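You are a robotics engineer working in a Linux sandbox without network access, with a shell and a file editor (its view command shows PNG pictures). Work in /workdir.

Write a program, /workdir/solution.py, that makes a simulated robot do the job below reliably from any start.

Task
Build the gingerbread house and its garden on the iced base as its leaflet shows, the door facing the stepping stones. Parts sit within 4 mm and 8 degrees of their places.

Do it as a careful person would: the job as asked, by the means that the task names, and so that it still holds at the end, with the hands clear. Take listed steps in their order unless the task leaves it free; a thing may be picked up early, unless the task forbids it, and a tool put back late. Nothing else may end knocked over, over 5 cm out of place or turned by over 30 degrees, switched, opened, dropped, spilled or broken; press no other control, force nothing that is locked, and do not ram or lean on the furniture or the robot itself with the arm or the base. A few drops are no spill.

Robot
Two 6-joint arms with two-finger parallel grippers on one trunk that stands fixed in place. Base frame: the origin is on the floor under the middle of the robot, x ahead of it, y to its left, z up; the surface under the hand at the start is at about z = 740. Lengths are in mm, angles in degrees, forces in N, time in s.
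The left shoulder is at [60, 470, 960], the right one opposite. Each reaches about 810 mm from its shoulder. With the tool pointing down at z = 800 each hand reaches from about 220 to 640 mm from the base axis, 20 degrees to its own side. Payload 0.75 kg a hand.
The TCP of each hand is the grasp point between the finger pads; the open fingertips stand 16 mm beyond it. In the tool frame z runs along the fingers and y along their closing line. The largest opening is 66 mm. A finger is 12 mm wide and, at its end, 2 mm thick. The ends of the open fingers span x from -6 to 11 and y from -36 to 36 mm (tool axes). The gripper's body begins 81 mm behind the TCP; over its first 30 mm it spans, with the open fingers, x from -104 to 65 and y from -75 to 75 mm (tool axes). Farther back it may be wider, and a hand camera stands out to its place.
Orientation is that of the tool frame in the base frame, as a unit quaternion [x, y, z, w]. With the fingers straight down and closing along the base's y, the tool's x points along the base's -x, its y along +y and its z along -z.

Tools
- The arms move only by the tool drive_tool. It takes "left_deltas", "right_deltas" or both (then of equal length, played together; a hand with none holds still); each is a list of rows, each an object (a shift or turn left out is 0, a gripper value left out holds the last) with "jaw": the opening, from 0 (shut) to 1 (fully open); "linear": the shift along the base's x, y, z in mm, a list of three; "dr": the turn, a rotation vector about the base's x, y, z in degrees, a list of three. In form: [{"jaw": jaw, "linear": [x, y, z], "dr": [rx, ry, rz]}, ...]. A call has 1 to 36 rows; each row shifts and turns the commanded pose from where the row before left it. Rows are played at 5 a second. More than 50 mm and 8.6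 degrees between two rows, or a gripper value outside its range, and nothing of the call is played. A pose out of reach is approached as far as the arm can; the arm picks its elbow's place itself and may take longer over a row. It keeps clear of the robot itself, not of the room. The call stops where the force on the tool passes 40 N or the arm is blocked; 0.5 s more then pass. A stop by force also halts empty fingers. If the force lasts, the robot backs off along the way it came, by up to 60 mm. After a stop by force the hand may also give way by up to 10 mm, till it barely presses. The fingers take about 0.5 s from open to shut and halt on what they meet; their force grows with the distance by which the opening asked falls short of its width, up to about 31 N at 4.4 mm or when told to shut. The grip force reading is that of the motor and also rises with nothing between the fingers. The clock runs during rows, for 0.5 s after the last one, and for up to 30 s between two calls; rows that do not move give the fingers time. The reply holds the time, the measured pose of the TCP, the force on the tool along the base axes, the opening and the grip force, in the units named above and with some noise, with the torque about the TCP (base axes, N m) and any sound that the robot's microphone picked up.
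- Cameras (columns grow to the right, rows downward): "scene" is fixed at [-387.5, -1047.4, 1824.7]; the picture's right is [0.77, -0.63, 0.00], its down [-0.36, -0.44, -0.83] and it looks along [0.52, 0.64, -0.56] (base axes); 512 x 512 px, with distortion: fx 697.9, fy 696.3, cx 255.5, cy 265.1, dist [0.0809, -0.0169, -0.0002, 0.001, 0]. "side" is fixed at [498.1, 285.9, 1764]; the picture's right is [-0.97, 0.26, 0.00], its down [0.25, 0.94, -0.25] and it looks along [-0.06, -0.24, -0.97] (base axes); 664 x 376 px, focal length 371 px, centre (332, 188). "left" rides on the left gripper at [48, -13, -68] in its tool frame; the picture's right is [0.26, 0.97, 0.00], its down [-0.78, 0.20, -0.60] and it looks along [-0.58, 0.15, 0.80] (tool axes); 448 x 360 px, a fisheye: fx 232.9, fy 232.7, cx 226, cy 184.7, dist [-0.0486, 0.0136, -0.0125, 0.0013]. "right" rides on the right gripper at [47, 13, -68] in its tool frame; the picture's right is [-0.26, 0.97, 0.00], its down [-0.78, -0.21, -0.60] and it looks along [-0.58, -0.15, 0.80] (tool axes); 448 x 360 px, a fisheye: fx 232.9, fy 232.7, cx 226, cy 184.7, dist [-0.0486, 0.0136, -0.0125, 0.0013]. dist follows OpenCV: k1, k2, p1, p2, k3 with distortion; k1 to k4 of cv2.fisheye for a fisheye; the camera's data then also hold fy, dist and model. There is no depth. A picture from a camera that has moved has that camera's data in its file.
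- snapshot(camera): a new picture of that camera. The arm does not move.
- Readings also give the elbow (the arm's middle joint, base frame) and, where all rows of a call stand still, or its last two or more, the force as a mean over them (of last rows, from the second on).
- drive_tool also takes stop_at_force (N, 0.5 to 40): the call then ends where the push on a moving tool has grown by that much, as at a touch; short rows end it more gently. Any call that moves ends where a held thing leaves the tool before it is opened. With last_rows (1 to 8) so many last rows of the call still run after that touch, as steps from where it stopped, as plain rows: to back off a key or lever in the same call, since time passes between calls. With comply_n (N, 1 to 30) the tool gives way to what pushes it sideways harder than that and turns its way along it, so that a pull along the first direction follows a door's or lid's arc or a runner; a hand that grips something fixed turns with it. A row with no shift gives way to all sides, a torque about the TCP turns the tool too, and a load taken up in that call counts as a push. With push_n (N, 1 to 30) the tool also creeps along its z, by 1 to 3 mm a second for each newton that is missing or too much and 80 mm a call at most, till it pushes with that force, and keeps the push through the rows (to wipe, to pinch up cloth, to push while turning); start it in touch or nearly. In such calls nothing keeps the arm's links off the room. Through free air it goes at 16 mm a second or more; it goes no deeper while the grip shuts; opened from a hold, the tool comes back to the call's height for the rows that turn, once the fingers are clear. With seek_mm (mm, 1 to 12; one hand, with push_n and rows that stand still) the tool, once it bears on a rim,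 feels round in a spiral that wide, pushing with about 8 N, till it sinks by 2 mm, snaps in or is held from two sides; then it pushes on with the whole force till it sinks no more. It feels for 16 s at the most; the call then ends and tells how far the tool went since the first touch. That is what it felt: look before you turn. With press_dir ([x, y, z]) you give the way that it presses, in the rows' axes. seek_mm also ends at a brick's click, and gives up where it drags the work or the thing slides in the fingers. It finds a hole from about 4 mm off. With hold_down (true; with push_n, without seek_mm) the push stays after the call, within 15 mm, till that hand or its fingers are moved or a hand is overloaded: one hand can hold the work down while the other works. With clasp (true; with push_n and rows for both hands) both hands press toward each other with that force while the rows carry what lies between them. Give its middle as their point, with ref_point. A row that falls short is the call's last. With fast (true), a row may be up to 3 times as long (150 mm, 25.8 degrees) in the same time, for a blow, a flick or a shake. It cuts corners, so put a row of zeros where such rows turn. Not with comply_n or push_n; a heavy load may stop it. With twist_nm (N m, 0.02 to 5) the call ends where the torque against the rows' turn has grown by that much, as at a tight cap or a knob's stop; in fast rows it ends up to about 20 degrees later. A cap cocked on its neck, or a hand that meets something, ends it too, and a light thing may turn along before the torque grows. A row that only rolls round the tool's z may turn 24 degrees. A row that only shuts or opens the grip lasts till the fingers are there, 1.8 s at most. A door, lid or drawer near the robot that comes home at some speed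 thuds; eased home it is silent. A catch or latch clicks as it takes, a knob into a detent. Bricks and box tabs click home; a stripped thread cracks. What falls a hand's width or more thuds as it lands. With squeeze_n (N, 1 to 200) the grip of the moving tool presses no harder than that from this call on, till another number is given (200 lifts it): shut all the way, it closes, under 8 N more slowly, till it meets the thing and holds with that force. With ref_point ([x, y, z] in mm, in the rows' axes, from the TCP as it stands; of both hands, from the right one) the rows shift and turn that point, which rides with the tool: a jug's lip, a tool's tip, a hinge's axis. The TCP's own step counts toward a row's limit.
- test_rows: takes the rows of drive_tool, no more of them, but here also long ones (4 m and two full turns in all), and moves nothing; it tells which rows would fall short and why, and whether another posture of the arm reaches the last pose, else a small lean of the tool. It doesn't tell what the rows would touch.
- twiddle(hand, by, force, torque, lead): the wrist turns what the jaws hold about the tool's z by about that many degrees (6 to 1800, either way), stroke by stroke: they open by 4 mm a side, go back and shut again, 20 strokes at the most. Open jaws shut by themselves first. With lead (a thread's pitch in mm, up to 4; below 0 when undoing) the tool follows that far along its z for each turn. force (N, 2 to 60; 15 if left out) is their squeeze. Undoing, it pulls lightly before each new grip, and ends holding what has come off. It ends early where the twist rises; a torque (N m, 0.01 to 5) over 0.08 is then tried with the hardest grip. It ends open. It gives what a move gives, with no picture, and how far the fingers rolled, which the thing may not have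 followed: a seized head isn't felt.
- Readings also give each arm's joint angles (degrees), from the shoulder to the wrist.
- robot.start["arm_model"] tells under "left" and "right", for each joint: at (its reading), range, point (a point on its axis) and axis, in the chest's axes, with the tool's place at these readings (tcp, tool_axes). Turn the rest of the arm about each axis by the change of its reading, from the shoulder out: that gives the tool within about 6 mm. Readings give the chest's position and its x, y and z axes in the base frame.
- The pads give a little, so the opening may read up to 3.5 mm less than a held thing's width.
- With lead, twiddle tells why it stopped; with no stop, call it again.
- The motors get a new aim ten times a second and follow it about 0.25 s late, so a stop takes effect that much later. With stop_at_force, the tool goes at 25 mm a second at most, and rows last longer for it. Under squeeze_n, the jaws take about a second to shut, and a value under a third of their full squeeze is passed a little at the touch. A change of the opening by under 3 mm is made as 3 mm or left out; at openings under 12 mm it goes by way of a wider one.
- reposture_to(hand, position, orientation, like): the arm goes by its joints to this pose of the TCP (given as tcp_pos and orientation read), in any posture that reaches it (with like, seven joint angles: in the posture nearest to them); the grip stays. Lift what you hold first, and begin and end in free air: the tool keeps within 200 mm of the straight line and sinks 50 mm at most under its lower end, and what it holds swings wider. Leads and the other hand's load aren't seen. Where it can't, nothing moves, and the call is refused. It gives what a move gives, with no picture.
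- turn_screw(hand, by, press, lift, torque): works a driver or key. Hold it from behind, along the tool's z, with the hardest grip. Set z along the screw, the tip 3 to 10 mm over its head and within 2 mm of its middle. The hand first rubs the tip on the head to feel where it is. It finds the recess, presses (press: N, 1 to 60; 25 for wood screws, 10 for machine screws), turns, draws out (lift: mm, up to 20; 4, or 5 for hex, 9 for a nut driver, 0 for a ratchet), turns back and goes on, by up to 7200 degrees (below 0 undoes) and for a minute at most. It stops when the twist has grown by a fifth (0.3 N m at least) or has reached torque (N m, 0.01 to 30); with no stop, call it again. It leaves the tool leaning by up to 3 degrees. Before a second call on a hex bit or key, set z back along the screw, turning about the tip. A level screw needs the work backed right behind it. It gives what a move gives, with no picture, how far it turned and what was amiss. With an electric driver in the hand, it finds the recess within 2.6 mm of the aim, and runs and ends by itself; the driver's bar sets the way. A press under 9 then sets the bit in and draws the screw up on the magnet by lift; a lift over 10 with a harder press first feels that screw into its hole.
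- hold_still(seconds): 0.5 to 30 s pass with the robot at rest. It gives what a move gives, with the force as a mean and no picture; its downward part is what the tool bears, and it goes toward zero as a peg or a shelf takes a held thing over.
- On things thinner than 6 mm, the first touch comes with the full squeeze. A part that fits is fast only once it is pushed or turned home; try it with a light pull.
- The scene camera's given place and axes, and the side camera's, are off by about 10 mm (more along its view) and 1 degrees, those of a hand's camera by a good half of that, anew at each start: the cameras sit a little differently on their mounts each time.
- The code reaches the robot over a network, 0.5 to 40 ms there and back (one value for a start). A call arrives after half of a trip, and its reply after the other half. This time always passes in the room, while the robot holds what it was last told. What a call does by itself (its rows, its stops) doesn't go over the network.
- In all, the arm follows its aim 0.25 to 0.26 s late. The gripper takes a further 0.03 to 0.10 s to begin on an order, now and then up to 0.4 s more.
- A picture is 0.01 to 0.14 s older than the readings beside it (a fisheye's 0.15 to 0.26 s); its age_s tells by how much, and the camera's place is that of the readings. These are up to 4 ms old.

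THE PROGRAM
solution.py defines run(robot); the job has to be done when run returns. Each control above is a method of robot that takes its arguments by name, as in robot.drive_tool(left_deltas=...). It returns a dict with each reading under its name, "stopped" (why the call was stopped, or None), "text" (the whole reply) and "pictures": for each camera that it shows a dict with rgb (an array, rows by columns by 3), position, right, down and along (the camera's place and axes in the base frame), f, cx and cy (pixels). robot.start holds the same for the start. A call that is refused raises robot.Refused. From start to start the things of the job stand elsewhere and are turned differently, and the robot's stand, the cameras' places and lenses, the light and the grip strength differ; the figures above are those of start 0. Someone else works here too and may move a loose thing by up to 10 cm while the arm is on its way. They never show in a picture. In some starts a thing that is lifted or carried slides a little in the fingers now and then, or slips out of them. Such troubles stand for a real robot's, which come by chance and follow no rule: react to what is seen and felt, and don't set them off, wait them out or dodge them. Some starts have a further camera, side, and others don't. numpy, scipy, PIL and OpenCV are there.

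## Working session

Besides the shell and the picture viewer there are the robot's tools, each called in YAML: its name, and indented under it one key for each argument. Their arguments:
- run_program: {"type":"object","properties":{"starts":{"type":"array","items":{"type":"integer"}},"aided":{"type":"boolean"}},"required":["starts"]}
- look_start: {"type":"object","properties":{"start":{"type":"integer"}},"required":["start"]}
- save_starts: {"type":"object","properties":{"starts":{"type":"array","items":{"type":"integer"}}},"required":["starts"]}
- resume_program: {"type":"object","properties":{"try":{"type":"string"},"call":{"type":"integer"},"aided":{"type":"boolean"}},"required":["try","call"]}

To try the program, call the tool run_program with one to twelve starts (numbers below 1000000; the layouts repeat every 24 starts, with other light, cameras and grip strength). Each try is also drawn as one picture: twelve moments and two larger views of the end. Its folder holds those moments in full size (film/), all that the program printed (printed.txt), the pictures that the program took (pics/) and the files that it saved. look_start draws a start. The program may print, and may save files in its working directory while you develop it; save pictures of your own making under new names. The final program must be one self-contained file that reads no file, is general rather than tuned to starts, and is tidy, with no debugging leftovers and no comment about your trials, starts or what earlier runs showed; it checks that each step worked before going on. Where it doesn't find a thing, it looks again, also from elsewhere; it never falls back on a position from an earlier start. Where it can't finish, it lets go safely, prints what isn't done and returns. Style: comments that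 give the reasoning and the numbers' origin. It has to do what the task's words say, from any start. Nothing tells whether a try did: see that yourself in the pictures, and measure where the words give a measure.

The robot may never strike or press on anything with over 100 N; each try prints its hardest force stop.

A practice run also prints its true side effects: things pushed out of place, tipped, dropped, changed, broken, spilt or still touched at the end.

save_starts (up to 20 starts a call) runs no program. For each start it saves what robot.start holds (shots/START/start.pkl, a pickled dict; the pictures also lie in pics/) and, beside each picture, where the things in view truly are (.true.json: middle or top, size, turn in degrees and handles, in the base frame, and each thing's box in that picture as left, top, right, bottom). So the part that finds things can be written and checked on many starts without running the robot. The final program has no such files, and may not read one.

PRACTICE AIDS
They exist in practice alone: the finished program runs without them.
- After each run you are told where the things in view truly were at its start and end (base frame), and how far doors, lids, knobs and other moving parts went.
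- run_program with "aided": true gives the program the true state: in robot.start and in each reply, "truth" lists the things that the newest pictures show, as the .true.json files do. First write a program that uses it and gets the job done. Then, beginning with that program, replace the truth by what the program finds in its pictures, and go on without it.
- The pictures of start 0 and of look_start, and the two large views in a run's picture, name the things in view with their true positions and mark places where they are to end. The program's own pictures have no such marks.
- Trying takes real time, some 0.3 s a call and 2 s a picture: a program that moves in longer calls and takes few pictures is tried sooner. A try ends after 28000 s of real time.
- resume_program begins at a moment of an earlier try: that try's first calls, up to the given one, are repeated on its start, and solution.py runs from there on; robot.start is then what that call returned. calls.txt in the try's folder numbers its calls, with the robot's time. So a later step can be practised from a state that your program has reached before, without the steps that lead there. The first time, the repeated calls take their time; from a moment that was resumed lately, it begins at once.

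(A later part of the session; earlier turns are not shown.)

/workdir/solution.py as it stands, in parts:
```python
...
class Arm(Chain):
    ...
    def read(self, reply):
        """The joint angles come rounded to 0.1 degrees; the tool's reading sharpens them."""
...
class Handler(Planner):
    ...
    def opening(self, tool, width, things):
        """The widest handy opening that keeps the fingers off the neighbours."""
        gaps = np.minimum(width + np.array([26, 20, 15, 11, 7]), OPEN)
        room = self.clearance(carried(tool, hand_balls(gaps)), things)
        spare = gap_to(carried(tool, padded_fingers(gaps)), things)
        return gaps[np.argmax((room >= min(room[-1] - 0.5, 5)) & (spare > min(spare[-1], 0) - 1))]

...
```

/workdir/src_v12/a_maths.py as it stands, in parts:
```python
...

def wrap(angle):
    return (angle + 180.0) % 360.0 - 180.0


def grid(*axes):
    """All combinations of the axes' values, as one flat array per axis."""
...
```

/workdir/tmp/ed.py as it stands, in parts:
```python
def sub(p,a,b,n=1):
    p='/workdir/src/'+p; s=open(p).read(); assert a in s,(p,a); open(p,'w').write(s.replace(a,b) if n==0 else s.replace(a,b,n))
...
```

```bash
cd /workdir; cat src/b_kin.py src/d_edges.py src/h_calibrate.py; python3 build.py final; wc -l solution.py; awk 'length>100' solution.py; grep -nE 'truth|pickle|open\(|print\(|import ' solution.py; python3 - <<'E'
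import ast,re
s=open('/workdir/solution.py').read(); t=ast.parse(s)
names=[n.name for n in ast.walk(t) if isinstance(n,(ast.FunctionDef,ast.ClassDef))]+[x.id for n in t.body if isinstance(n,ast.Assign) for x in ast.walk(n) if isinstance(x,ast.Name) and isinstance(x.ctx,ast.Store)]
print('used once:',[n for n in set(names) if len(re.findall(r'\b'+n+r'\b',s))<2])
E
```

```text
# ---------------------------------------------------------------------------------------------
# Kinematics (link lengths and joint ranges as robot.start["arm_model"] gives them)
# ---------------------------------------------------------------------------------------------

UPPER_ARM = np.array([59.55, 0.0, 300.0])
FOREARM, HAND = 300.0, 199.74
# The ranges less what a reading can be off the true angle. The wrist stays bent by 7 degrees or
# more: straight, it is singular and the two rolls would whirl.
JOINT_LOW = np.array([-100.0, -75.0, 14.0, -150.0, 7.0, -168.0])
JOINT_HIGH = np.array([170.0, 69.4, 170.0, 150.0, 120.0, 168.0])


class Chain:
    """One arm's joints: waist, shoulder, elbow, forearm roll, wrist bend, tool roll."""

    def __init__(self, name):
        self.sign = 1.0 if name == 'right' else -1.0
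        self.shoulder = np.array([60.0, -470.0 * self.sign, 960.0])

    def links(self, q):
        """The frame after each joint, and last the tool's."""
        q = np.moveaxis(np.asarray(q, float), -1, 0)
        frames = [shift(*self.shoulder) @ turn(2, self.sign * q[0])]
        for step in (turn(1, q[1]), shift(*UPPER_ARM) @ turn(1, q[2]),
                     shift(z=FOREARM) @ turn(2, self.sign * q[3]), turn(1, q[4]),
                     turn(2, self.sign * q[5]), shift(z=HAND)):
            frames.append(frames[-1] @ step)
        return frames

    def forward(self, q):
        return self.links(q)[-1]

    def jacobian(self, q, point=None):
        """Shift (mm) of a point on the tool and turn (degrees), per degree of each joint."""
        frames = self.links(q)
        point = frames[-1][:3, 3] if point is None else point
        axes = np.array([f[:3, k] * (self.sign if k == 2 else 1.0)
                         for f, k in zip(frames, (2, 1, 1, 2, 1, 2))])
        levers = point - np.array([f[:3, 3] for f in frames[:6]])
        return np.vstack([np.radians(np.cross(axes, levers)).T, axes.T])

    def solve(self, pose):
        """Joint angles (elbow up) for tool poses; beyond reach the elbow comes out straight."""
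        wrist = pose[..., :3, 3] - HAND * pose[..., :3, 2] - self.shoulder
        upper, far = norm(UPPER_ARM), norm(wrist)
        crank = np.degrees(np.arctan2(UPPER_ARM[0], UPPER_ARM[2]))

        def corner(a, b, opposite):
            cosine = (a * a + b * b - opposite * opposite) / (2 * a * b)
            return np.degrees(np.arccos(np.clip(cosine, -1, 1)))

        waist = heading(wrist)
        shoulder = angle_between(wrist, Z) - corner(upper, far, FOREARM) - crank
        elbow = 180.0 - corner(upper, FOREARM, far) + crank
        rest = inverse(turn(2, waist) @ turn(1, shoulder + elbow)) @ pose
        return np.stack([self.sign * waist, shoulder, elbow, self.sign * heading(rest[..., :3, 2]),
                         angle_between(rest[..., :3, 2], Z),
                         self.sign * np.degrees(np.arctan2(rest[..., 2, 1], -rest[..., 2, 0]))], -1)

    def lifted(self, pose, height):
        """A pose that much higher, and drawn in toward the shoulder as far as reach demands."""
        inward = unit((self.shoulder - pose[:3, 3]) * [1, 1, 0])
        tries = np.array([moved(pose, height * Z + d * inward) for d in (0, 15, 30, 60, 100)])
        q = self.solve(tries[np.argmax(self.slack(tries) > 0)])
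        return self.forward(np.clip(q, JOINT_LOW, JOINT_HIGH))

    def slack(self, pose):
        """Degrees left to the nearest joint limit; below 0 the pose is out of reach."""
        q = self.solve(pose)
        return np.minimum(q - JOINT_LOW - [0, 0, 6, 0, 0, 0], JOINT_HIGH - q).min(-1)


# ---------------------------------------------------------------------------------------------
# The edges by which each kind shows in a picture
# ---------------------------------------------------------------------------------------------
# An edge sample is a row of ten numbers: a point, two unit vectors and a bevel. On a solid the
# vectors are the normals of the faces that meet there, and the sample shows where the camera sees
# just one of them. With PAINTED for its bevel it lies on a face: the vectors are that face's
# normal and the way out of the coloured patch.
PAINTED = -1.0


def samples(points, first, second, bevel=0.0):
    points, first, second = (a.reshape(-1, 3) for a in np.broadcast_arrays(points, first, second))
    return np.c_[points, first, second, np.full(len(points), bevel)]


def placed(pose, edges):
    first, second = (edges[:, k:k + 3] @ pose[:3, :3].T for k in (3, 6))
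    return np.c_[apply(pose, edges[:, :3]), first, second, edges[:, 9]]


def solid_edges(solid, step=3.5, bevel=0.0):
    if solid.thick:
        loop = np.vstack([solid.outline, solid.outline[:1]])
        points, normals = (np.insert(a, 1, 0, axis=1) for a in along(loop, step))
        corners, sides = np.insert(solid.outline, 1, 0, axis=1), along(loop, 1e6)[1]
        sides = np.insert(sides, 1, 0, axis=1)
        return np.vstack([row for side in (Y, -Y) for row in (
            samples(points + side * solid.thick / 2, normals, side, bevel),
            samples(corners + side * solid.thick / 5, sides, np.roll(sides, 1, axis=0)))])

    def spun(flat_points, offset=0.0):
        return apply(turn(2, span(0, 345, 15) + offset), np.insert(flat_points, 1, 0, axis=1))

    points, normals = along(solid.half, step)
    sides = np.vstack([[0, -1], along(solid.half, 1e6)[1], [0, 1]])
    rims = solid.half[:, 0] > 2
    return np.vstack([samples(spun(points), spun(normals, -7.5), spun(normals, 7.5)),
                      samples(*(spun(a[rims]) for a in (solid.half, sides[:-1], sides[1:])))])


def opening_edges(corners, step):
    """The rim of a slot, hole or stone in a level face whose colour lies outside it."""
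    points, normals = along(np.vstack([corners, corners[:1]])[:, :2], step)
    return samples(np.insert(points, 2, corners[0, 2], axis=1), Z,
                   -np.insert(normals, 2, 0, axis=1), PAINTED)


def slot_edges(x, y, length, width, height):
    corners = np.array([(1, -1, 0), (1, 1, 0), (-1, 1, 0), (-1, -1, 0)]) / 2 * [length, width, 0]
    return opening_edges(corners + [x, y, height], 4.0 if max(length, width) < 60 else 7.0)


def hole_edges(x, y, radius, height):
    corners = apply(turn(2, span(0, 324, 36)), X * radius / np.cos(np.radians(18)))
    return opening_edges(corners + [x, y, height], 1e6)


def crease_edges(solid):
    """Where two faces of a plate's rim meet: on glossy chocolate they differ much in shade."""
    sides = along(np.vstack([solid.outline, solid.outline[:1]]), 1e6)[1]
    corners, out = (np.insert(a, 1, 0, axis=1)
                    for a in (solid.outline, unit(sides + np.roll(sides, 1, axis=0))))
    return np.vstack([samples(corners + y * Y, out, np.cross(out, Y), PAINTED)
                      for y in (-1.5, 0, 1.5)])


def top_edges(solid, step):
    edges = solid_edges(solid, step)
    return edges[edges[:, 2] > solid.half[:, 1].max() - 0.1]


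def roof_edges():
    """The plate, the meringue, and four rows of six arcs of icing that bulge toward the eave."""
    plate, _, knob = SOLIDS['roof']
    row, arc, phase = grid(span(-27.8, 20.2, 16), 18.33 * span(-2.5, 2.5, 1),
                           (-0.35, -0.12, 0.12, 0.35))
    points = np.c_[row + 9.6 * np.cos(np.pi * phase), arc + 18.33 * phase, 0 * row + 8.8]
    out = unit(np.c_[0 * row + 18.33, 9.6 * np.pi * np.sin(np.pi * phase), 0 * row])
    icing = np.vstack([samples(points + 1.3 * side * out, Z, side * out, PAINTED)
                       for side in (1, -1)] + [placed(shift(*KNOB), solid_edges(knob, 4.4))])
    return {'ginger': placed(shift(*plate.at), solid_edges(plate, 7, 0.6)),
            'sugar': icing[knob.distance(icing[:, :3] + 0.5 * icing[:, 3:6]) > -0.2]}


def lollipop_edges():
    edges = solid_edges(SOLIDS['lollipop'][0], 2.0)
    return {'orange': edges[edges[:, 2] > 1 - BALL_RADIUS],
            'paper': edges[edges[:, 2] < -BALL_RADIUS - 1]}


def on_both_faces(points, out, relief):
    points, out = (np.insert(a, 1, 0, axis=1) for a in (points, out))
    return np.vstack([samples(points + relief * side, side, out, PAINTED) for side in (Y, -Y)])


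def dot_edges(height=62.0, radius=5.5, relief=3.7):
    """The round sweet on a gable, whose colour tells the two gables apart."""
    out = apply(turn(2, span(0, 345, 15)), X)[:, :2]
    return on_both_faces(radius * out + [0, height], out, relief)


def icing_edges(lines, half=1.0, relief=3.5, step=7.0):
    """Lines of icing, 2 mm wide, on a plate; each stands for its mirror image too."""
    points, out = map(np.vstack, zip(*(along(np.array(line, float), step) for line in lines)))
    points, out = (np.vstack([a, (a * [-1, 1])[points[:, 0] > 0]]) for a in (points, out))
    return np.vstack([on_both_faces(points + half * side * out, side * out, relief)
                      for side in (1, -1)])


def window(x, z, half):
    """The bars of a window, each in two halves; those left of the part's middle are left out."""
    rows = [[(x + k * half, z + j * half) for k in (-1, 0, 1) if x + k * half >= 0]
            for j in (-1, 0, 1)]
    return rows + list(zip(*rows))


def leaflet_edges():
    """The card's foot and the lower half of its two sides."""
    face, slant = unit(np.array([-270.0, 0, 125])), unit(np.array([125.0, 0, 270]))
    sides = [samples(span(5, 150, 10)[:, None] * slant - 125 * X + 210 * out, face, out, PAINTED)
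             for out in (Y, -Y)]
    foot = samples(span(-200, 200, 20)[:, None] * Y - 125 * X + Z, face, -slant, PAINTED)
    return np.vstack([foot, *sides])


RACK_FLOOR, RACK_TOP, RACK_SLOTS = 5.0, 16.0, span(-123, 123, 41)
EDGES = {kind: {colour: solid_edges(SOLIDS[kind][0], step, 0.6)} for kind, colour, step in (
    ('wall', 'ginger', 5), ('window gable', 'ginger', 5),
    ('footed tree', 'green', 3.5), ('pointed tree', 'green', 3.5), ('fence', 'cocoa', 3.5),
    ('stem', 'cream', 2.5), ('cap', 'red', 2.5))}
EAVES = [(35, 53.9), (0, 82.9)]
EDGES['door gable'] = {
    'ginger': np.array([edge for edge in EDGES['window gable']['ginger'] if norm(edge[:3]) > 14]),
    'red': dot_edges(),
    'sugar': icing_edges([EAVES, [(16, 3), (16, 28), (13.6, 37.4), (7.8, 43.5), (0, 46)]])}
EDGES['window gable'].update(green=dot_edges(), sugar=icing_edges([EAVES] + window(0, 28, 12)))
EDGES['wall']['sugar'] = icing_edges(window(16, 35, 9))
EDGES['fence']['sugar'] = icing_edges([[(0, 15.8), (22, 15.8)]], 1.1, 3.1, 4.0)
EDGES['fence']['gloss'] = crease_edges(SOLIDS['fence'][0])
EDGES['leaflet'] = {'sugar': leaflet_edges()}
EDGES['lollipop'] = lollipop_edges()
EDGES['roof'] = roof_edges()
EDGES['candy stick'] = {'red': np.vstack([   # bands of 10 mm, red and white by turns
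    solid_edges(Solid([(4.5, z - 5), (4.5, z + 5)])) for z in span(-50, 50, 20)])}
EDGES['base'] = {'white': np.vstack([top_edges(SOLIDS['base'][1], 12)]
                                    + [slot_edges(*slot, BASE_TOP) for slot in SLOTS]
                                    + [hole_edges(*hole, BASE_TOP) for hole in HOLES + STONES])}
EDGES['rack'] = {'wood': np.vstack([top_edges(SOLIDS['rack'][0], 14)] + [
    slot_edges(x, 0, 8.2, 186, RACK_TOP) for x in RACK_SLOTS])}
# The block is nearly of the table's colour; its holes and the sweets on it make it stand out.
EDGES['block'] = {
    'wood': np.vstack([solid_edges(SOLIDS['block'][0], 9)] + [
        hole_edges(-18, y, radius, 20) for y, radius in ((69, 2.8), (23, 2.8), (-23, 4.4))]),
    'red': np.vstack([placed(shift(27.5, 0, 24.5) @ turn(0, 90), EDGES['candy stick']['red']),
                      placed(shift(-18, -68, 20), EDGES['cap']['red'])])}
# Outlines of what looks just like chocolate: the slots with their shadows, and the stones.
DARK = {'base': [slot_edges(x, y, a + 1, b + 1, BASE_TOP)[:, :3] for x, y, a, b in SLOTS]
        + [hole_edges(*stone, BASE_TOP)[:, :3] for stone in STONES],
        'rack': [slot_edges(x, 0, 9.2, 187, RACK_TOP)[:, :3] for x in RACK_SLOTS]}


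# ---------------------------------------------------------------------------------------------
# Calibration on the iced base
# ---------------------------------------------------------------------------------------------

class Calibration:
    """Finds each arm's joint offsets and camera mount from many views of the base.

    The task gives the tool as 2 to 6 degrees off its readings and a hand camera as some
    millimetres and half a degree off its mount; DOUBT shares that out over the twelve unknowns.
    """
    DOUBT = np.array([1.2, 0.5, 0.5, 2.5, 1.5, 2.5, 4.0, 4.0, 8.0, 0.6, 0.6, 0.6])
    SCATTER = np.array([0.3, 0.3, 0.3, 0.06, 0.06, 0.06])   # of a pose, due to the readings

    def __init__(self, arms):
        self.arms, self.sightings, self.values = arms, [], np.zeros(25)
        self.moves = [0]   # the sightings before which the base has been moved

    def add(self, arm, view, fit):
        """Take in one fit of the base, update the arms and return the base's pose."""
        weights = np.linalg.cholesky(np.linalg.inv(
            np.linalg.inv(fit.information + 1e-3 * np.eye(6)) + np.diag(self.SCATTER ** 2))).T
        self.sightings.append((self.arms.index(arm), arm.reading, weights, fit.pose,
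                               inverse(fit.pose) @ view.pose))
        worst, result = self.solve(self.moves)
        if worst > 6:   # someone has moved the base: find out when
            splits = [self.moves + [k] for k in range(self.moves[-1] + 1, len(self.sightings))]
            for moves in splits:
                trial = self.solve(moves)[1]
                if trial.cost < result.cost - 15:
                    result, self.moves = trial, moves
        self.values = result.x[:25]
        for each, values in zip(self.arms, self.values[:24].reshape(2, 12)):
            each.zero, each.mount = values[:6], each.given_mount @ nudge(values[6:])
        return flat(*result.x[-3:], TABLE + self.values[24])

    def base_moved(self):
        self.moves = sorted({*self.moves, len(self.sightings)})

    def solve(self, moves):
        side, readings, weights, rough, seen = (np.array(a) for a in zip(*self.sightings))
        stay = np.searchsorted(moves, np.arange(len(side)), 'right') - 1

        def errors(values):
            cameras = np.zeros((len(side), 4, 4))
            for k, (arm, own) in enumerate(zip(self.arms, values[:24].reshape(2, 12))):
                cameras[side == k] = (arm.forward(readings[side == k] + own[:6])
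                                      @ arm.given_mount @ nudge(own[6:]))
            places = flat(*values[25:].reshape(-1, 3)[stay].T, TABLE + values[24])
            off = seen @ inverse(cameras) @ places
            turns = np.degrees(off[:, [2, 0, 1], [1, 2, 0]] - off[:, [1, 2, 0], [2, 0, 1]]) / 2
            misfit = np.einsum('nij,nj->ni', weights, np.c_[off[:, :3, 3], turns])
            return np.r_[values[:25] / np.r_[self.DOUBT, self.DOUBT, 1.0], misfit.ravel()]

        first = np.c_[rough[moves, :2, 3], yaw_of(rough[moves])]
        result = least_squares(errors, np.r_[self.values, first.ravel()], method='lm')
        return np.abs(result.fun).max(), result
3022 solution.py
5:import contextlib
6:import copy
7:import heapq
8:import itertools
10:import cv2
11:import numpy as np
12:from scipy.optimize import least_squares
13:from scipy.spatial.transform import Rotation
2910:            print(f'The {thing.kind} is not at its place.')
2989:                print(f'Looking again: {trouble}.')
3009:            print('Not built in: ' + ', '.join(kind for kind, _ in self.todo()) + '.')
3011:            print('The house and its garden are built.')
3014:                print(f'The {arm.name} hand found no safe place for the {arm.load.kind}.')
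3016:            print('The rack is not back at its place.')
used once: ['run', 'wrap']
```

```bash
cd /workdir/tmp; python3 - <<'E'
from ed import *
sub('a_maths.py','''def wrap(angle):
    return (angle + 180.0) % 360.0 - 180.0


''','')
E
cd ..; rm -rf src_v12; cp -r src src_v12; python3 build.py final; cp solution.py final_v12.py; python3 -c "import solution; print('ok', solution.run)"; rm -rf __pycache__; md5sum solution.py; tail -8 solution.py; ls runs | grep -oE 'start[0-9]+' | sed 's/start//' | sort -n | uniq | tail -15 | tr '\n' ' '
```

```text
ok <function run at 0x7fceaa480cc0>
3d58020c546c0072b40f99f9f98de83b  solution.py
        if self.rack_place and norm(self.rack_place.centre - self.rack.centre) > 50:
            print('The rack is not back at its place.')


def run(robot):
    builder = Builder(robot)
    builder.work()
    builder.wind_up()
177 178 179 180 181 182 183 184 185 186 187 188 189 192 193 
```

run_program:
  starts: [190,191,194,195,196,197,198,199,200]
  aided: false

```text
start 190: the program ran to its end; ended at 2184 s after 1549 calls; force stops 0; side effects: none; picture: runs/044_start190/film.png
truly, at the start (base frame, mm): iced base middle [539.0, 89.0, 749.0], turned -86.0 degrees; side wall middle [510.0, 388.0, 775.0], turned -84.0 degrees; footed tree half middle [424.0, 423.0, 779.0], turned -84.0 degrees; pointed tree half middle [434.0, 334.0, 782.0], turned -84.0 degrees; side wall middle [551.0, 392.0, 775.0], turned -84.0 degrees; footed tree half middle [474.0, 339.0, 779.0], turned -84.0 degrees; pointed tree half middle [464.0, 428.0, 782.0], turned -84.0 degrees; door gable middle [632.0, 402.0, 791.0], turned -84.0 degrees; window gable middle [592.0, 397.0, 791.0], turned -84.0 degrees; chocolate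 fence middle [380.0, 440.0, 764.0], turned -84.0 degrees; chocolate fence middle [388.0, 374.0, 764.0], turned -84.0 degrees; chocolate fence middle [395.0, 308.0, 764.0], turned -84.0 degrees; lollipop middle [351.0, 58.0, 747.0], turned 127.0 degrees; roof panel middle [569.0, -147.0, 755.0], turned 8.0 degrees; lollipop middle [344.0, -17.0, 747.0], turned -28.0 degrees; roof panel middle [749.0, -218.0, 755.0], turned 23.0 degrees
truly, at the end (base frame, mm): iced base middle [343.0, 88.0, 749.0], turned -89.0 degrees; side wall middle [369.0, 164.0, 779.0], turned -179.0 degrees; footed tree half middle [326.0, -3.0, 782.0], turned -89.0 degrees; pointed tree half middle [326.0, -3.0, 795.0], turned 0.0 degrees; side wall middle [370.0, 80.0, 779.0], turned 1.0 degrees; footed tree half middle [401.0, -2.0, 782.0], turned -89.0 degrees; pointed tree half middle [402.0, -3.0, 795.0], turned -180.0 degrees; door gable middle [329.0, 121.0, 803.0], turned 91.0 degrees; window gable middle [410.0, 123.0, 803.0], turned 91.0 degrees; chocolate fence middle [262.0, -5.0, 768.0], turned -88.0 degrees; chocolate fence middle [262.0, 57.0, 768.0], turned -89.0 degrees; chocolate fence middle [261.0, 181.0, 768.0], turned 90.0 degrees; lollipop middle [291.0, 174.0, 776.0], turned 0.0 degrees; roof panel middle [372.0, 85.0, 832.0], turned -89.0 degrees; lollipop middle [290.0, 87.0, 776.0], turned 113.0 degrees; roof panel middle [371.0, 159.0, 832.0], turned 92.0 degrees
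Looking again: the cap is no longer where it was.
The candy stick is not at its place.
The roof is not at its place.
The house and its garden are built.

start 191: the program ran to its end; ended at 2040 s after 1460 calls; force stops 0; side effects: none; picture: runs/044_start191/film.png
truly, at the start (base frame, mm): iced base middle [563.0, -21.0, 749.0], turned -92.0 degrees; side wall middle [494.0, 272.0, 775.0], turned -89.0 degrees; footed tree half middle [412.0, 316.0, 779.0], turned -89.0 degrees; pointed tree half middle [413.0, 226.0, 782.0], turned -89.0 degrees; side wall middle [535.0, 273.0, 775.0], turned -89.0 degrees; footed tree half middle [454.0, 227.0, 779.0], turned -89.0 degrees; pointed tree half middle [453.0, 317.0, 782.0], turned -89.0 degrees; door gable middle [617.0, 274.0, 791.0], turned -89.0 degrees; window gable middle [576.0, 274.0, 791.0], turned -89.0 degrees; chocolate fence middle [370.0, 336.0, 764.0], turned -89.0 degrees; chocolate fence middle [371.0, 270.0, 764.0], turned -89.0 degrees; chocolate fence middle [373.0, 204.0, 764.0], turned -89.0 degrees; lollipop middle [341.0, -261.0, 747.0], turned 160.0 degrees; roof panel middle [313.0, -36.0, 755.0], turned 11.0 degrees; lollipop middle [404.0, 59.0, 747.0], turned 170.0 degrees; roof panel middle [661.0, -279.0, 755.0], turned -13.0 degrees
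truly, at the end (base frame, mm): iced base middle [337.0, 22.0, 749.0], turned -97.0 degrees; side wall middle [374.0, 94.0, 779.0], turned -7.0 degrees; footed tree half middle [309.0, -65.0, 782.0], turned 83.0 degrees; pointed tree half middle [309.0, -66.0, 795.0], turned 173.0 degrees; side wall middle [363.0, 11.0, 779.0], turned -7.0 degrees; footed tree half middle [383.0, -74.0, 782.0], turned -97.0 degrees; pointed tree half middle [383.0, -73.0, 795.0], turned 173.0 degrees; door gable middle [328.0, 57.0, 803.0], turned -97.0 degrees; window gable middle [408.0, 47.0, 803.0], turned -97.0 degrees; chocolate fence middle [246.0, -61.0, 768.0], turned 83.0 degrees; chocolate fence middle [268.0, 125.0, 768.0], turned 83.0 degrees; chocolate fence middle [253.0, 1.0, 768.0], turned -97.0 degrees; lollipop middle [287.0, 27.0, 776.0], turned 104.0 degrees; roof panel middle [364.0, 15.0, 832.0], turned -97.0 degrees; lollipop middle [296.0, 114.0, 776.0], turned 24.0 degrees; roof panel middle [374.0, 89.0, 832.0], turned 83.0 degrees
The house and its garden are built.

start 194: the program ran to its end; ended at 1752 s after 1244 calls; force stops 0; side effects: none; picture: runs/044_start194/film.png
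truly, at the start (base frame, mm): iced base middle [472.0, 41.0, 749.0], turned 86.0 degrees; side wall middle [464.0, 318.0, 775.0], turned -89.0 degrees; footed tree half middle [382.0, 362.0, 779.0], turned -89.0 degrees; pointed tree half middle [383.0, 272.0, 782.0], turned -89.0 degrees; side wall middle [505.0, 319.0, 775.0], turned -89.0 degrees; footed tree half middle [424.0, 273.0, 779.0], turned -89.0 degrees; pointed tree half middle [423.0, 363.0, 782.0], turned -89.0 degrees; door gable middle [587.0, 320.0, 791.0], turned -89.0 degrees; window gable middle [546.0, 319.0, 791.0], turned -89.0 degrees; chocolate fence middle [340.0, 382.0, 764.0], turned -89.0 degrees; chocolate fence middle [341.0, 316.0, 764.0], turned -89.0 degrees; chocolate fence middle [342.0, 250.0, 764.0], turned -89.0 degrees; lollipop middle [747.0, -249.0, 747.0], turned -103.0 degrees; roof panel middle [555.0, -223.0, 755.0], turned -10.0 degrees; lollipop middle [632.0, -54.0, 747.0], turned -4.0 degrees; roof panel middle [658.0, -200.0, 755.0], turned 0.0 degrees
truly, at the end (base frame, mm): iced base middle [345.0, 21.0, 749.0], turned 89.0 degrees; side wall middle [316.0, -56.0, 779.0], turned -1.0 degrees; footed tree half middle [290.0, 112.0, 782.0], turned -91.0 degrees; pointed tree half middle [290.0, 112.0, 795.0], turned -1.0 degrees; side wall middle [317.0, 28.0, 779.0], turned -1.0 degrees; footed tree half middle [365.0, 112.0, 782.0], turned -91.0 degrees; pointed tree half middle [365.0, 111.0, 795.0], turned -1.0 degrees; door gable middle [357.0, -15.0, 803.0], turned -92.0 degrees; window gable middle [276.0, -13.0, 803.0], turned -91.0 degrees; chocolate fence middle [427.0, 112.0, 768.0], turned -91.0 degrees; chocolate fence middle [425.0, -74.0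, 768.0], turned 89.0 degrees; chocolate fence middle [426.0, 50.0, 768.0], turned 89.0 degrees; lollipop middle [396.0, -62.0, 776.0], turned -111.0 degrees; roof panel middle [320.0, 23.0, 832.0], turned 89.0 degrees; lollipop middle [395.0, 21.0, 776.0], turned -153.0 degrees; roof panel middle [314.0, -51.0, 832.0], turned -91.0 degrees
The house and its garden are built.

start 195: the program ran to its end; ended at 1901 s after 1324 calls; force stops 0; side effects: none; picture: runs/044_start195/film.png
truly, at the start (base frame, mm): iced base middle [449.0, 77.0, 749.0], turned 180.0 degrees; side wall middle [467.0, 318.0, 775.0], turned -89.0 degrees; footed tree half middle [384.0, 361.0, 779.0], turned -89.0 degrees; pointed tree half middle [386.0, 271.0, 782.0], turned -89.0 degrees; side wall middle [508.0, 319.0, 775.0], turned -89.0 degrees; footed tree half middle [427.0, 272.0, 779.0], turned -89.0 degrees; pointed tree half middle [425.0, 362.0, 782.0], turned -89.0 degrees; door gable middle [590.0, 321.0, 791.0], turned -89.0 degrees; window gable middle [549.0, 320.0, 791.0], turned -89.0 degrees; chocolate fence middle [342.0, 381.0, 764.0], turned -89.0 degrees; chocolate fence middle [344.0, 315.0, 764.0], turned -89.0 degrees; chocolate fence middle [345.0, 249.0, 764.0], turned -89.0 degrees; lollipop middle [361.0, -136.0, 747.0], turned 164.0 degrees; roof panel middle [554.0, -166.0, 755.0], turned 14.0 degrees; lollipop middle [281.0, -287.0, 747.0], turned 37.0 degrees; roof panel middle [731.0, -183.0, 755.0], turned -8.0 degrees
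truly, at the end (base frame, mm): iced base middle [345.0, 57.0, 749.0], turned -179.0 degrees; side wall middle [423.0, 31.0, 779.0], turned -89.0 degrees; footed tree half middle [255.0, 73.0, 782.0], turned -178.0 degrees; pointed tree half middle [255.0, -3.0, 795.0], turned 91.0 degrees; side wall middle [339.0, 29.0, 779.0], turned -89.0 degrees; footed tree half middle [256.0, -2.0, 782.0], turned -179.0 degrees; pointed tree half middle [254.0, 73.0, 795.0], turned -89.0 degrees; door gable middle [379.0, 70.0, 803.0], turned -178.0 degrees; window gable middle [381.0, -10.0, 803.0], turned 1.0 degrees; chocolate fence middle [251.0, 136.0, 768.0], turned 1.0 degrees; chocolate fence middle [314.0, 138.0, 768.0], turned 1.0 degrees; chocolate fence middle [439.0, 142.0, 768.0], turned 1.0 degrees; lollipop middle [431.0, 112.0, 776.0], turned -10.0 degrees; roof panel middle [343.0, 30.0, 833.0], turned -178.0 degrees; lollipop middle [343.0, 111.0, 776.0], turned -89.0 degrees; roof panel middle [417.0, 33.0, 833.0], turned 2.0 degrees
The house and its garden are built.

start 196: the program ran to its end; ended at 3758 s after 2286 calls; force stops 0; side effects: none; picture: runs/044_start196/film.png
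truly, at the start (base frame, mm): iced base middle [506.0, 42.0, 749.0], turned 92.0 degrees; side wall middle [536.0, 318.0, 775.0], turned -81.0 degrees; footed tree half middle [449.0, 350.0, 779.0], turned -81.0 degrees; pointed tree half middle [462.0, 261.0, 782.0], turned -81.0 degrees; side wall middle [577.0, 324.0, 775.0], turned -81.0 degrees; footed tree half middle [503.0, 267.0, 779.0], turned -81.0 degrees; pointed tree half middle [489.0, 356.0, 782.0], turned -81.0 degrees; door gable middle [658.0, 336.0, 791.0], turned -81.0 degrees; window gable middle [617.0, 330.0, 791.0], turned -81.0 degrees; chocolate fence middle [405.0, 364.0, 764.0], turned -81.0 degrees; chocolate fence middle [415.0, 299.0, 764.0], turned -81.0 degrees; chocolate fence middle [425.0, 234.0, 764.0], turned -81.0 degrees; lollipop middle [324.0, -1.0, 747.0], turned 147.0 degrees; roof panel middle [547.0, -183.0, 755.0], turned -24.0 degrees; lollipop middle [680.0, -104.0, 747.0], turned -105.0 degrees; roof panel middle [658.0, -200.0, 755.0], turned 0.0 degrees
truly, at the end (base frame, mm): iced base middle [506.0, 42.0, 749.0], turned 92.0 degrees; side wall middle [536.0, 318.0, 775.0], turned -81.0 degrees; footed tree half middle [449.0, 350.0, 779.0], turned -81.0 degrees; pointed tree half middle [462.0, 261.0, 782.0], turned -81.0 degrees; side wall middle [577.0, 324.0, 775.0], turned -81.0 degrees; footed tree half middle [503.0, 267.0, 779.0], turned -81.0 degrees; pointed tree half middle [489.0, 356.0, 782.0], turned -81.0 degrees; door gable middle [658.0, 336.0, 791.0], turned -81.0 degrees; window gable middle [617.0, 330.0, 791.0], turned -81.0 degrees; chocolate fence middle [405.0, 364.0, 764.0], turned -81.0 degrees; chocolate fence middle [415.0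, 299.0, 764.0], turned -81.0 degrees; chocolate fence middle [425.0, 234.0, 764.0], turned -81.0 degrees; lollipop middle [324.0, -1.0, 747.0], turned 147.0 degrees; roof panel middle [547.0, -183.0, 755.0], turned -24.0 degrees; lollipop middle [680.0, -104.0, 747.0], turned -105.0 degrees; roof panel middle [658.0, -200.0, 755.0], turned 0.0 degrees
Looking again: the iced base was not found.
Looking again: the iced base was not found.
Looking again: the iced base was not found.
Looking again: the iced base was not found.
Looking again: the iced base was not found.
Looking again: the iced base was not found.
Looking again: the iced base was not found.
Looking again: the iced base was not found.
Looking again: the iced base was not found.
Looking again: the iced base was not found.
Looking again: the iced base was not found.
Looking again: the iced base was not found.
Looking again: the iced base was not found.
Looking again: the iced base was not found.
Looking again: the iced base was not found.
Looking again: the iced base was not found.
Looking again: the iced base was not found.
Looking again: the iced base was not found.
Looking again: the iced base was not found.
Looking again: the iced base was not found.
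Looking again: the iced base was not found.
Looking again: the iced base was not found.
Looking again: the iced base was not found.
Looking again: the iced base was not found.
Looking again: the iced base was not found.
Looking again: the iced base was not found.
Looking again: the iced base was not found.
Looking again: the iced base was not found.
Looking again: the iced base was not found.
Looking again: the iced base was not found.
Looking again: the iced base was not found.
Looking again: the iced base was not found.
Looking again: the iced base was not found.
Looking again: the iced base was not found.
Looking again: the iced base was not found.
Looking again: the iced base was not found.
Looking again: the iced base was not found.
Looking again: the iced base was not found.
Looking again: the iced base was not found.
Looking again: the iced base was not found.
Not built in: wall, wall, window gable, door gable, roof, roof, candy stick, footed tree, footed tree, pointed tree, pointed tree, stem, lollipop, lollipop, cap, fence, fence, fence.

start 197: the program ran to its end; ended at 1894 s after 1339 calls; force stops 0; side effects: none; picture: runs/044_start197/film.png
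truly, at the start (base frame, mm): iced base middle [544.0, 73.0, 749.0], turned -89.0 degrees; side wall middle [486.0, 367.0, 775.0], turned -90.0 degrees; footed tree half middle [403.0, 411.0, 779.0], turned -90.0 degrees; pointed tree half middle [404.0, 321.0, 782.0], turned -90.0 degrees; side wall middle [527.0, 367.0, 775.0], turned -90.0 degrees; footed tree half middle [445.0, 322.0, 779.0], turned -90.0 degrees; pointed tree half middle [444.0, 412.0, 782.0], turned -90.0 degrees; door gable middle [609.0, 368.0, 791.0], turned -90.0 degrees; window gable middle [568.0, 368.0, 791.0], turned -90.0 degrees; chocolate fence middle [362.0, 432.0, 764.0], turned -90.0 degrees; chocolate fence middle [363.0, 366.0, 764.0], turned -90.0 degrees; chocolate fence middle [363.0, 300.0, 764.0], turned -90.0 degrees; lollipop middle [368.0, 126.0, 747.0], turned 61.0 degrees; roof panel middle [553.0, -154.0, 755.0], turned 2.0 degrees; lollipop middle [402.0, 184.0, 747.0], turned -169.0 degrees; roof panel middle [675.0, -192.0, 755.0], turned 6.0 degrees
truly, at the end (base frame, mm): iced base middle [358.0, 107.0, 749.0], turned -93.0 degrees; side wall middle [390.0, 182.0, 779.0], turned 177.0 degrees; footed tree half middle [335.0, 18.0, 782.0], turned -93.0 degrees; pointed tree half middle [335.0, 18.0, 795.0], turned -3.0 degrees; side wall middle [385.0, 98.0, 779.0], turned -3.0 degrees; footed tree half middle [411.0, 13.0, 782.0], turned 87.0 degrees; pointed tree half middle [411.0, 12.0, 795.0], turned 177.0 degrees; door gable middle [348.0, 141.0, 803.0], turned 87.0 degrees; window gable middle [428.0, 137.0, 803.0], turned -93.0 degrees; chocolate fence middle [272.0, 19.0, 768.0], turned -93.0 degrees; chocolate fence middle [276.0, 81.0,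 768.0], turned -93.0 degrees; chocolate fence middle [283.0, 207.0, 768.0], turned 87.0 degrees; lollipop middle [311.0, 193.0, 776.0], turned 114.0 degrees; roof panel middle [386.0, 102.0, 832.0], turned -93.0 degrees; lollipop middle [308.0, 108.0, 776.0], turned 154.0 degrees; roof panel middle [390.0, 176.0, 832.0], turned 87.0 degrees
The house and its garden are built.

start 198: the program ran to its end; ended at 1921 s after 1347 calls; force stops 0; side effects: none; picture: runs/044_start198/film.png
truly, at the start (base frame, mm): iced base middle [509.0, 30.0, 749.0], turned -94.0 degrees; side wall middle [462.0, 342.0, 775.0], turned -94.0 degrees; footed tree half middle [383.0, 393.0, 779.0], turned -94.0 degrees; pointed tree half middle [377.0, 303.0, 782.0], turned -94.0 degrees; side wall middle [503.0, 339.0, 775.0], turned -94.0 degrees; footed tree half middle [418.0, 300.0, 779.0], turned -94.0 degrees; pointed tree half middle [424.0, 390.0, 782.0], turned -94.0 degrees; door gable middle [584.0, 334.0, 791.0], turned -94.0 degrees; window gable middle [544.0, 337.0, 791.0], turned -94.0 degrees; chocolate fence middle [343.0, 416.0, 764.0], turned -94.0 degrees; chocolate fence middle [339.0, 351.0, 764.0], turned -94.0 degrees; chocolate fence middle [335.0, 285.0, 764.0], turned -94.0 degrees; lollipop middle [582.0, -364.0, 741.0], turned 166.0 degrees; roof panel middle [578.0, -215.0, 755.0], turned -5.0 degrees; lollipop middle [325.0, -135.0, 747.0], turned 176.0 degrees; roof panel middle [722.0, -279.0, 755.0], turned -111.0 degrees
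truly, at the end (base frame, mm): iced base middle [355.0, 84.0, 749.0], turned -98.0 degrees; side wall middle [392.0, 156.0, 779.0], turned -8.0 degrees; footed tree half middle [325.0, -3.0, 782.0], turned -98.0 degrees; pointed tree half middle [326.0, -4.0, 795.0], turned 172.0 degrees; side wall middle [381.0, 72.0, 779.0], turned -8.0 degrees; footed tree half middle [400.0, -13.0, 782.0], turned 82.0 degrees; pointed tree half middle [401.0, -14.0, 795.0], turned 172.0 degrees; door gable middle [346.0, 118.0, 803.0], turned 82.0 degrees; window gable middle [427.0, 108.0, 803.0], turned -98.0 degrees; chocolate fence middle [263.0, 4.0, 768.0], turned -97.0 degrees; chocolate fence middle [271.0, 65.0, 768.0], turned -98.0 degrees; chocolate fence middle [287.0, 188.0, 768.0], turned -98.0 degrees; lollipop middle [305.0, 89.0, 776.0], turned 105.0 degrees; roof panel middle [381.0, 76.0, 832.0], turned -98.0 degrees; lollipop middle [313.0, 175.0, 776.0], turned 15.0 degrees; roof panel middle [392.0, 150.0, 832.0], turned 82.0 degrees
The house and its garden are built.

start 199: the program ran to its end; ended at 2061 s after 1480 calls; force stops 0; side effects: none; picture: runs/044_start199/film.png
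truly, at the start (base frame, mm): iced base middle [552.0, -20.0, 749.0], turned 22.0 degrees; side wall middle [570.0, 287.0, 775.0], turned -81.0 degrees; footed tree half middle [482.0, 319.0, 779.0], turned -81.0 degrees; pointed tree half middle [496.0, 230.0, 782.0], turned -81.0 degrees; side wall middle [610.0, 294.0, 775.0], turned -81.0 degrees; footed tree half middle [536.0, 237.0, 779.0], turned -81.0 degrees; pointed tree half middle [522.0, 326.0, 782.0], turned -81.0 degrees; door gable middle [691.0, 306.0, 791.0], turned -81.0 degrees; window gable middle [651.0, 300.0, 791.0], turned -81.0 degrees; chocolate fence middle [438.0, 334.0, 764.0], turned -81.0 degrees; chocolate fence middle [448.0, 269.0, 764.0], turned -81.0 degrees; chocolate fence middle [458.0, 204.0, 764.0], turned -81.0 degrees; lollipop middle [590.0, -344.0, 747.0], turned 9.0 degrees; roof panel middle [615.0, -239.0, 755.0], turned 0.0 degrees; lollipop middle [322.0, -270.0, 747.0], turned 114.0 degrees; roof panel middle [708.0, -266.0, 755.0], turned -1.0 degrees
truly, at the end (base frame, mm): iced base middle [366.0, 0.0, 749.0], turned 21.0 degrees; side wall middle [284.0, -1.0, 779.0], turned -69.0 degrees; footed tree half middle [456.0, 14.0, 782.0], turned -159.0 degrees; pointed tree half middle [431.0, 84.0, 795.0], turned 111.0 degrees; side wall middle [362.0, 29.0, 779.0], turned -69.0 degrees; footed tree half middle [430.0, 85.0, 782.0], turned 21.0 degrees; pointed tree half middle [458.0, 14.0, 795.0], turned 111.0 degrees; door gable middle [337.0, -24.0, 803.0], turned -159.0 degrees; window gable middle [308.0, 52.0, 803.0], turned -159.0 degrees; chocolate fence middle [481.0, -43.0, 768.0], turned 21.0 degrees; chocolate fence middle [306.0, -109.0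, 768.0], turned 21.0 degrees; chocolate fence middle [422.0, -66.0, 768.0], turned 21.0 degrees; lollipop middle [386.0, -48.0, 776.0], turned -175.0 degrees; roof panel middle [357.0, 28.0, 832.0], turned 21.0 degrees; lollipop middle [307.0, -79.0, 776.0], turned 178.0 degrees; roof panel middle [287.0, 2.0, 832.0], turned -159.0 degrees
The house and its garden are built.

start 200: the program ran to its end; ended at 2206 s after 1540 calls; force stops 0; side effects: none; picture: runs/044_start200/film.png
truly, at the start (base frame, mm): iced base middle [552.0, -70.0, 749.0], turned -90.0 degrees; side wall middle [539.0, 187.0, 775.0], turned -89.0 degrees; footed tree half middle [456.0, 231.0, 779.0], turned -89.0 degrees; pointed tree half middle [457.0, 141.0, 782.0], turned -89.0 degrees; side wall middle [580.0, 187.0, 775.0], turned -89.0 degrees; footed tree half middle [498.0, 141.0, 779.0], turned -89.0 degrees; pointed tree half middle [497.0, 231.0, 782.0], turned -89.0 degrees; door gable middle [662.0, 189.0, 791.0], turned -89.0 degrees; window gable middle [621.0, 188.0, 791.0], turned -89.0 degrees; chocolate fence middle [415.0, 251.0, 764.0], turned -89.0 degrees; chocolate fence middle [416.0, 185.0, 764.0], turned -89.0 degrees; chocolate fence middle [417.0, 119.0, 764.0], turned -89.0 degrees; lollipop middle [568.0, -312.0, 747.0], turned 21.0 degrees; roof panel middle [334.0, -48.0, 755.0], turned 63.0 degrees; lollipop middle [336.0, -193.0, 748.0], turned -59.0 degrees; roof panel middle [675.0, -340.0, 755.0], turned 12.0 degrees
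truly, at the end (base frame, mm): iced base middle [375.0, -68.0, 749.0], turned -91.0 degrees; side wall middle [405.0, 8.0, 779.0], turned -1.0 degrees; footed tree half middle [356.0, -157.0, 782.0], turned 90.0 degrees; pointed tree half middle [432.0, -160.0, 795.0], turned 179.0 degrees; side wall middle [403.0, -76.0, 779.0], turned -1.0 degrees; footed tree half middle [431.0, -159.0, 782.0], turned -91.0 degrees; pointed tree half middle [356.0, -158.0, 795.0], turned 179.0 degrees; door gable middle [363.0, -34.0, 803.0], turned -91.0 degrees; window gable middle [445.0, -36.0, 803.0], turned -91.0 degrees; chocolate fence middle [291.0, -158.0, 768.0], turned 88.0 degrees; chocolate fence middle [293.0, -96.0, 768.0], turned -91.0 degrees; chocolate fence middle [296.0, 28.0, 768.0], turned -91.0 degrees; lollipop middle [323.0, 18.0, 776.0], turned 134.0 degrees; roof panel middle [402.0, -72.0, 832.0], turned -91.0 degrees; lollipop middle [325.0, -70.0, 776.0], turned 44.0 degrees; roof panel middle [405.0, 2.0, 832.0], turned 89.0 degrees
Looking again: the cap was missed.
The house and its garden are built.
```

```bash
cd /workdir; md5sum solution.py final_v12.py; ls runs/044_start196 ; ls runs/044_start196/pics | head -20; ls runs/044_start196/pics | wc -l; head -30 runs/044_start196/calls.txt; cat tmp/sv.py
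```

```text
3d58020c546c0072b40f99f9f98de83b  solution.py
3d58020c546c0072b40f99f9f98de83b  final_v12.py
calls.txt
film
film.png
pics
printed.txt
solution.py
000_left.json
000_left.png
000_right.json
000_right.png
000_scene.json
000_scene.png
000_side.json
000_side.png
010_left.json
010_left.png
016_left.json
016_left.png
021_left.json
021_left.png
025_left.json
025_left.png
030_right.json
030_right.png
035_right.json
035_right.png
1048
1 11.2 s reposture_to
2 13.7 s drive_tool
3 14.4 s reposture_to
4 17.0 s drive_tool
5 17.8 s reposture_to
6 20.9 s drive_tool
7 21.6 s drive_tool
8 21.6 s snapshot
9 23.4 s reposture_to
10 30.0 s drive_tool
11 30.7 s drive_tool
12 30.7 s snapshot
13 31.6 s reposture_to
14 35.3 s drive_tool
15 36.0 s drive_tool
16 36.0 s snapshot
17 36.9 s reposture_to
18 39.5 s drive_tool
19 40.2 s drive_tool
20 40.2 s snapshot
21 41.0 s reposture_to
22 44.1 s drive_tool
23 44.9 s drive_tool
24 44.9 s snapshot
25 46.6 s reposture_to
26 49.1 s drive_tool
27 49.9 s drive_tool
28 49.9 s snapshot
29 51.5 s reposture_to
30 53.6 s drive_tool
"sv.py RUN_startK i j k ... : views with the believed things drawn in"
from data import *
import sys
def overlay(v,k=2,kinds=None,things=None):
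    im=cv2.resize(bgr(v),None,fx=k,fy=k,interpolation=cv2.INTER_CUBIC)
    T=things or [Thing(a,p) for a,p,_,_ in v.d['things']]
    for t in T:
        if t.kind=='leaflet' or (kinds and t.kind not in kinds): continue
        for c in EDGES[t.kind]:
            tr=Trace(v,c,EDGES[t.kind][c],t,t.pose,[o for o in T if o is not t])
            for p in tr.pixels: cv2.circle(im,(int((p[0]+.5)*k*16-8),int((p[1]+.5)*k*16-8)),16,(255,0,0) if t.kind in HOLDERS else (0,255,0),-1,cv2.LINE_AA,4)
    return im
def crop(v,im,P,k,r):
    p=(v.project(np.array([P],float))[0]+.5)*k; return cv2.getRectSubPix(im,(2*r,2*r),(float(p[0]),float(p[1])))
def sheet(ims,cols,path='/workdir/tmp/a.png'):
    while len(ims)%cols: ims.append(ims[0]*0)
    cv2.imwrite(path,np.vstack([np.hstack(ims[i:i+cols]) for i in range(0,len(ims),cols)]))
if __name__=='__main__':
    V,L=load(sys.argv[1]); a=sys.argv[2:]; z=0
    if a[0].startswith('z'): z=float(a.pop(0)[1:])
    ims=[]
    for i in map(int,a):
        v=V[i]
        if z:
            im=overlay(v,z); held=[Thing(a,p) for a,p,_,h in v.d['things'] if h]
            P=held[0].centre if held else apply(v.pose@inverse(v.d['mount']),[0,0,45])
            im=crop(v,im,P,z,240)
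        else: im=overlay(v,1.5)
        ims.append(label(im,'%d %s'%(i,v.d['arm'])))
    sheet(ims,min(len(ims),3 if z else 2))
```

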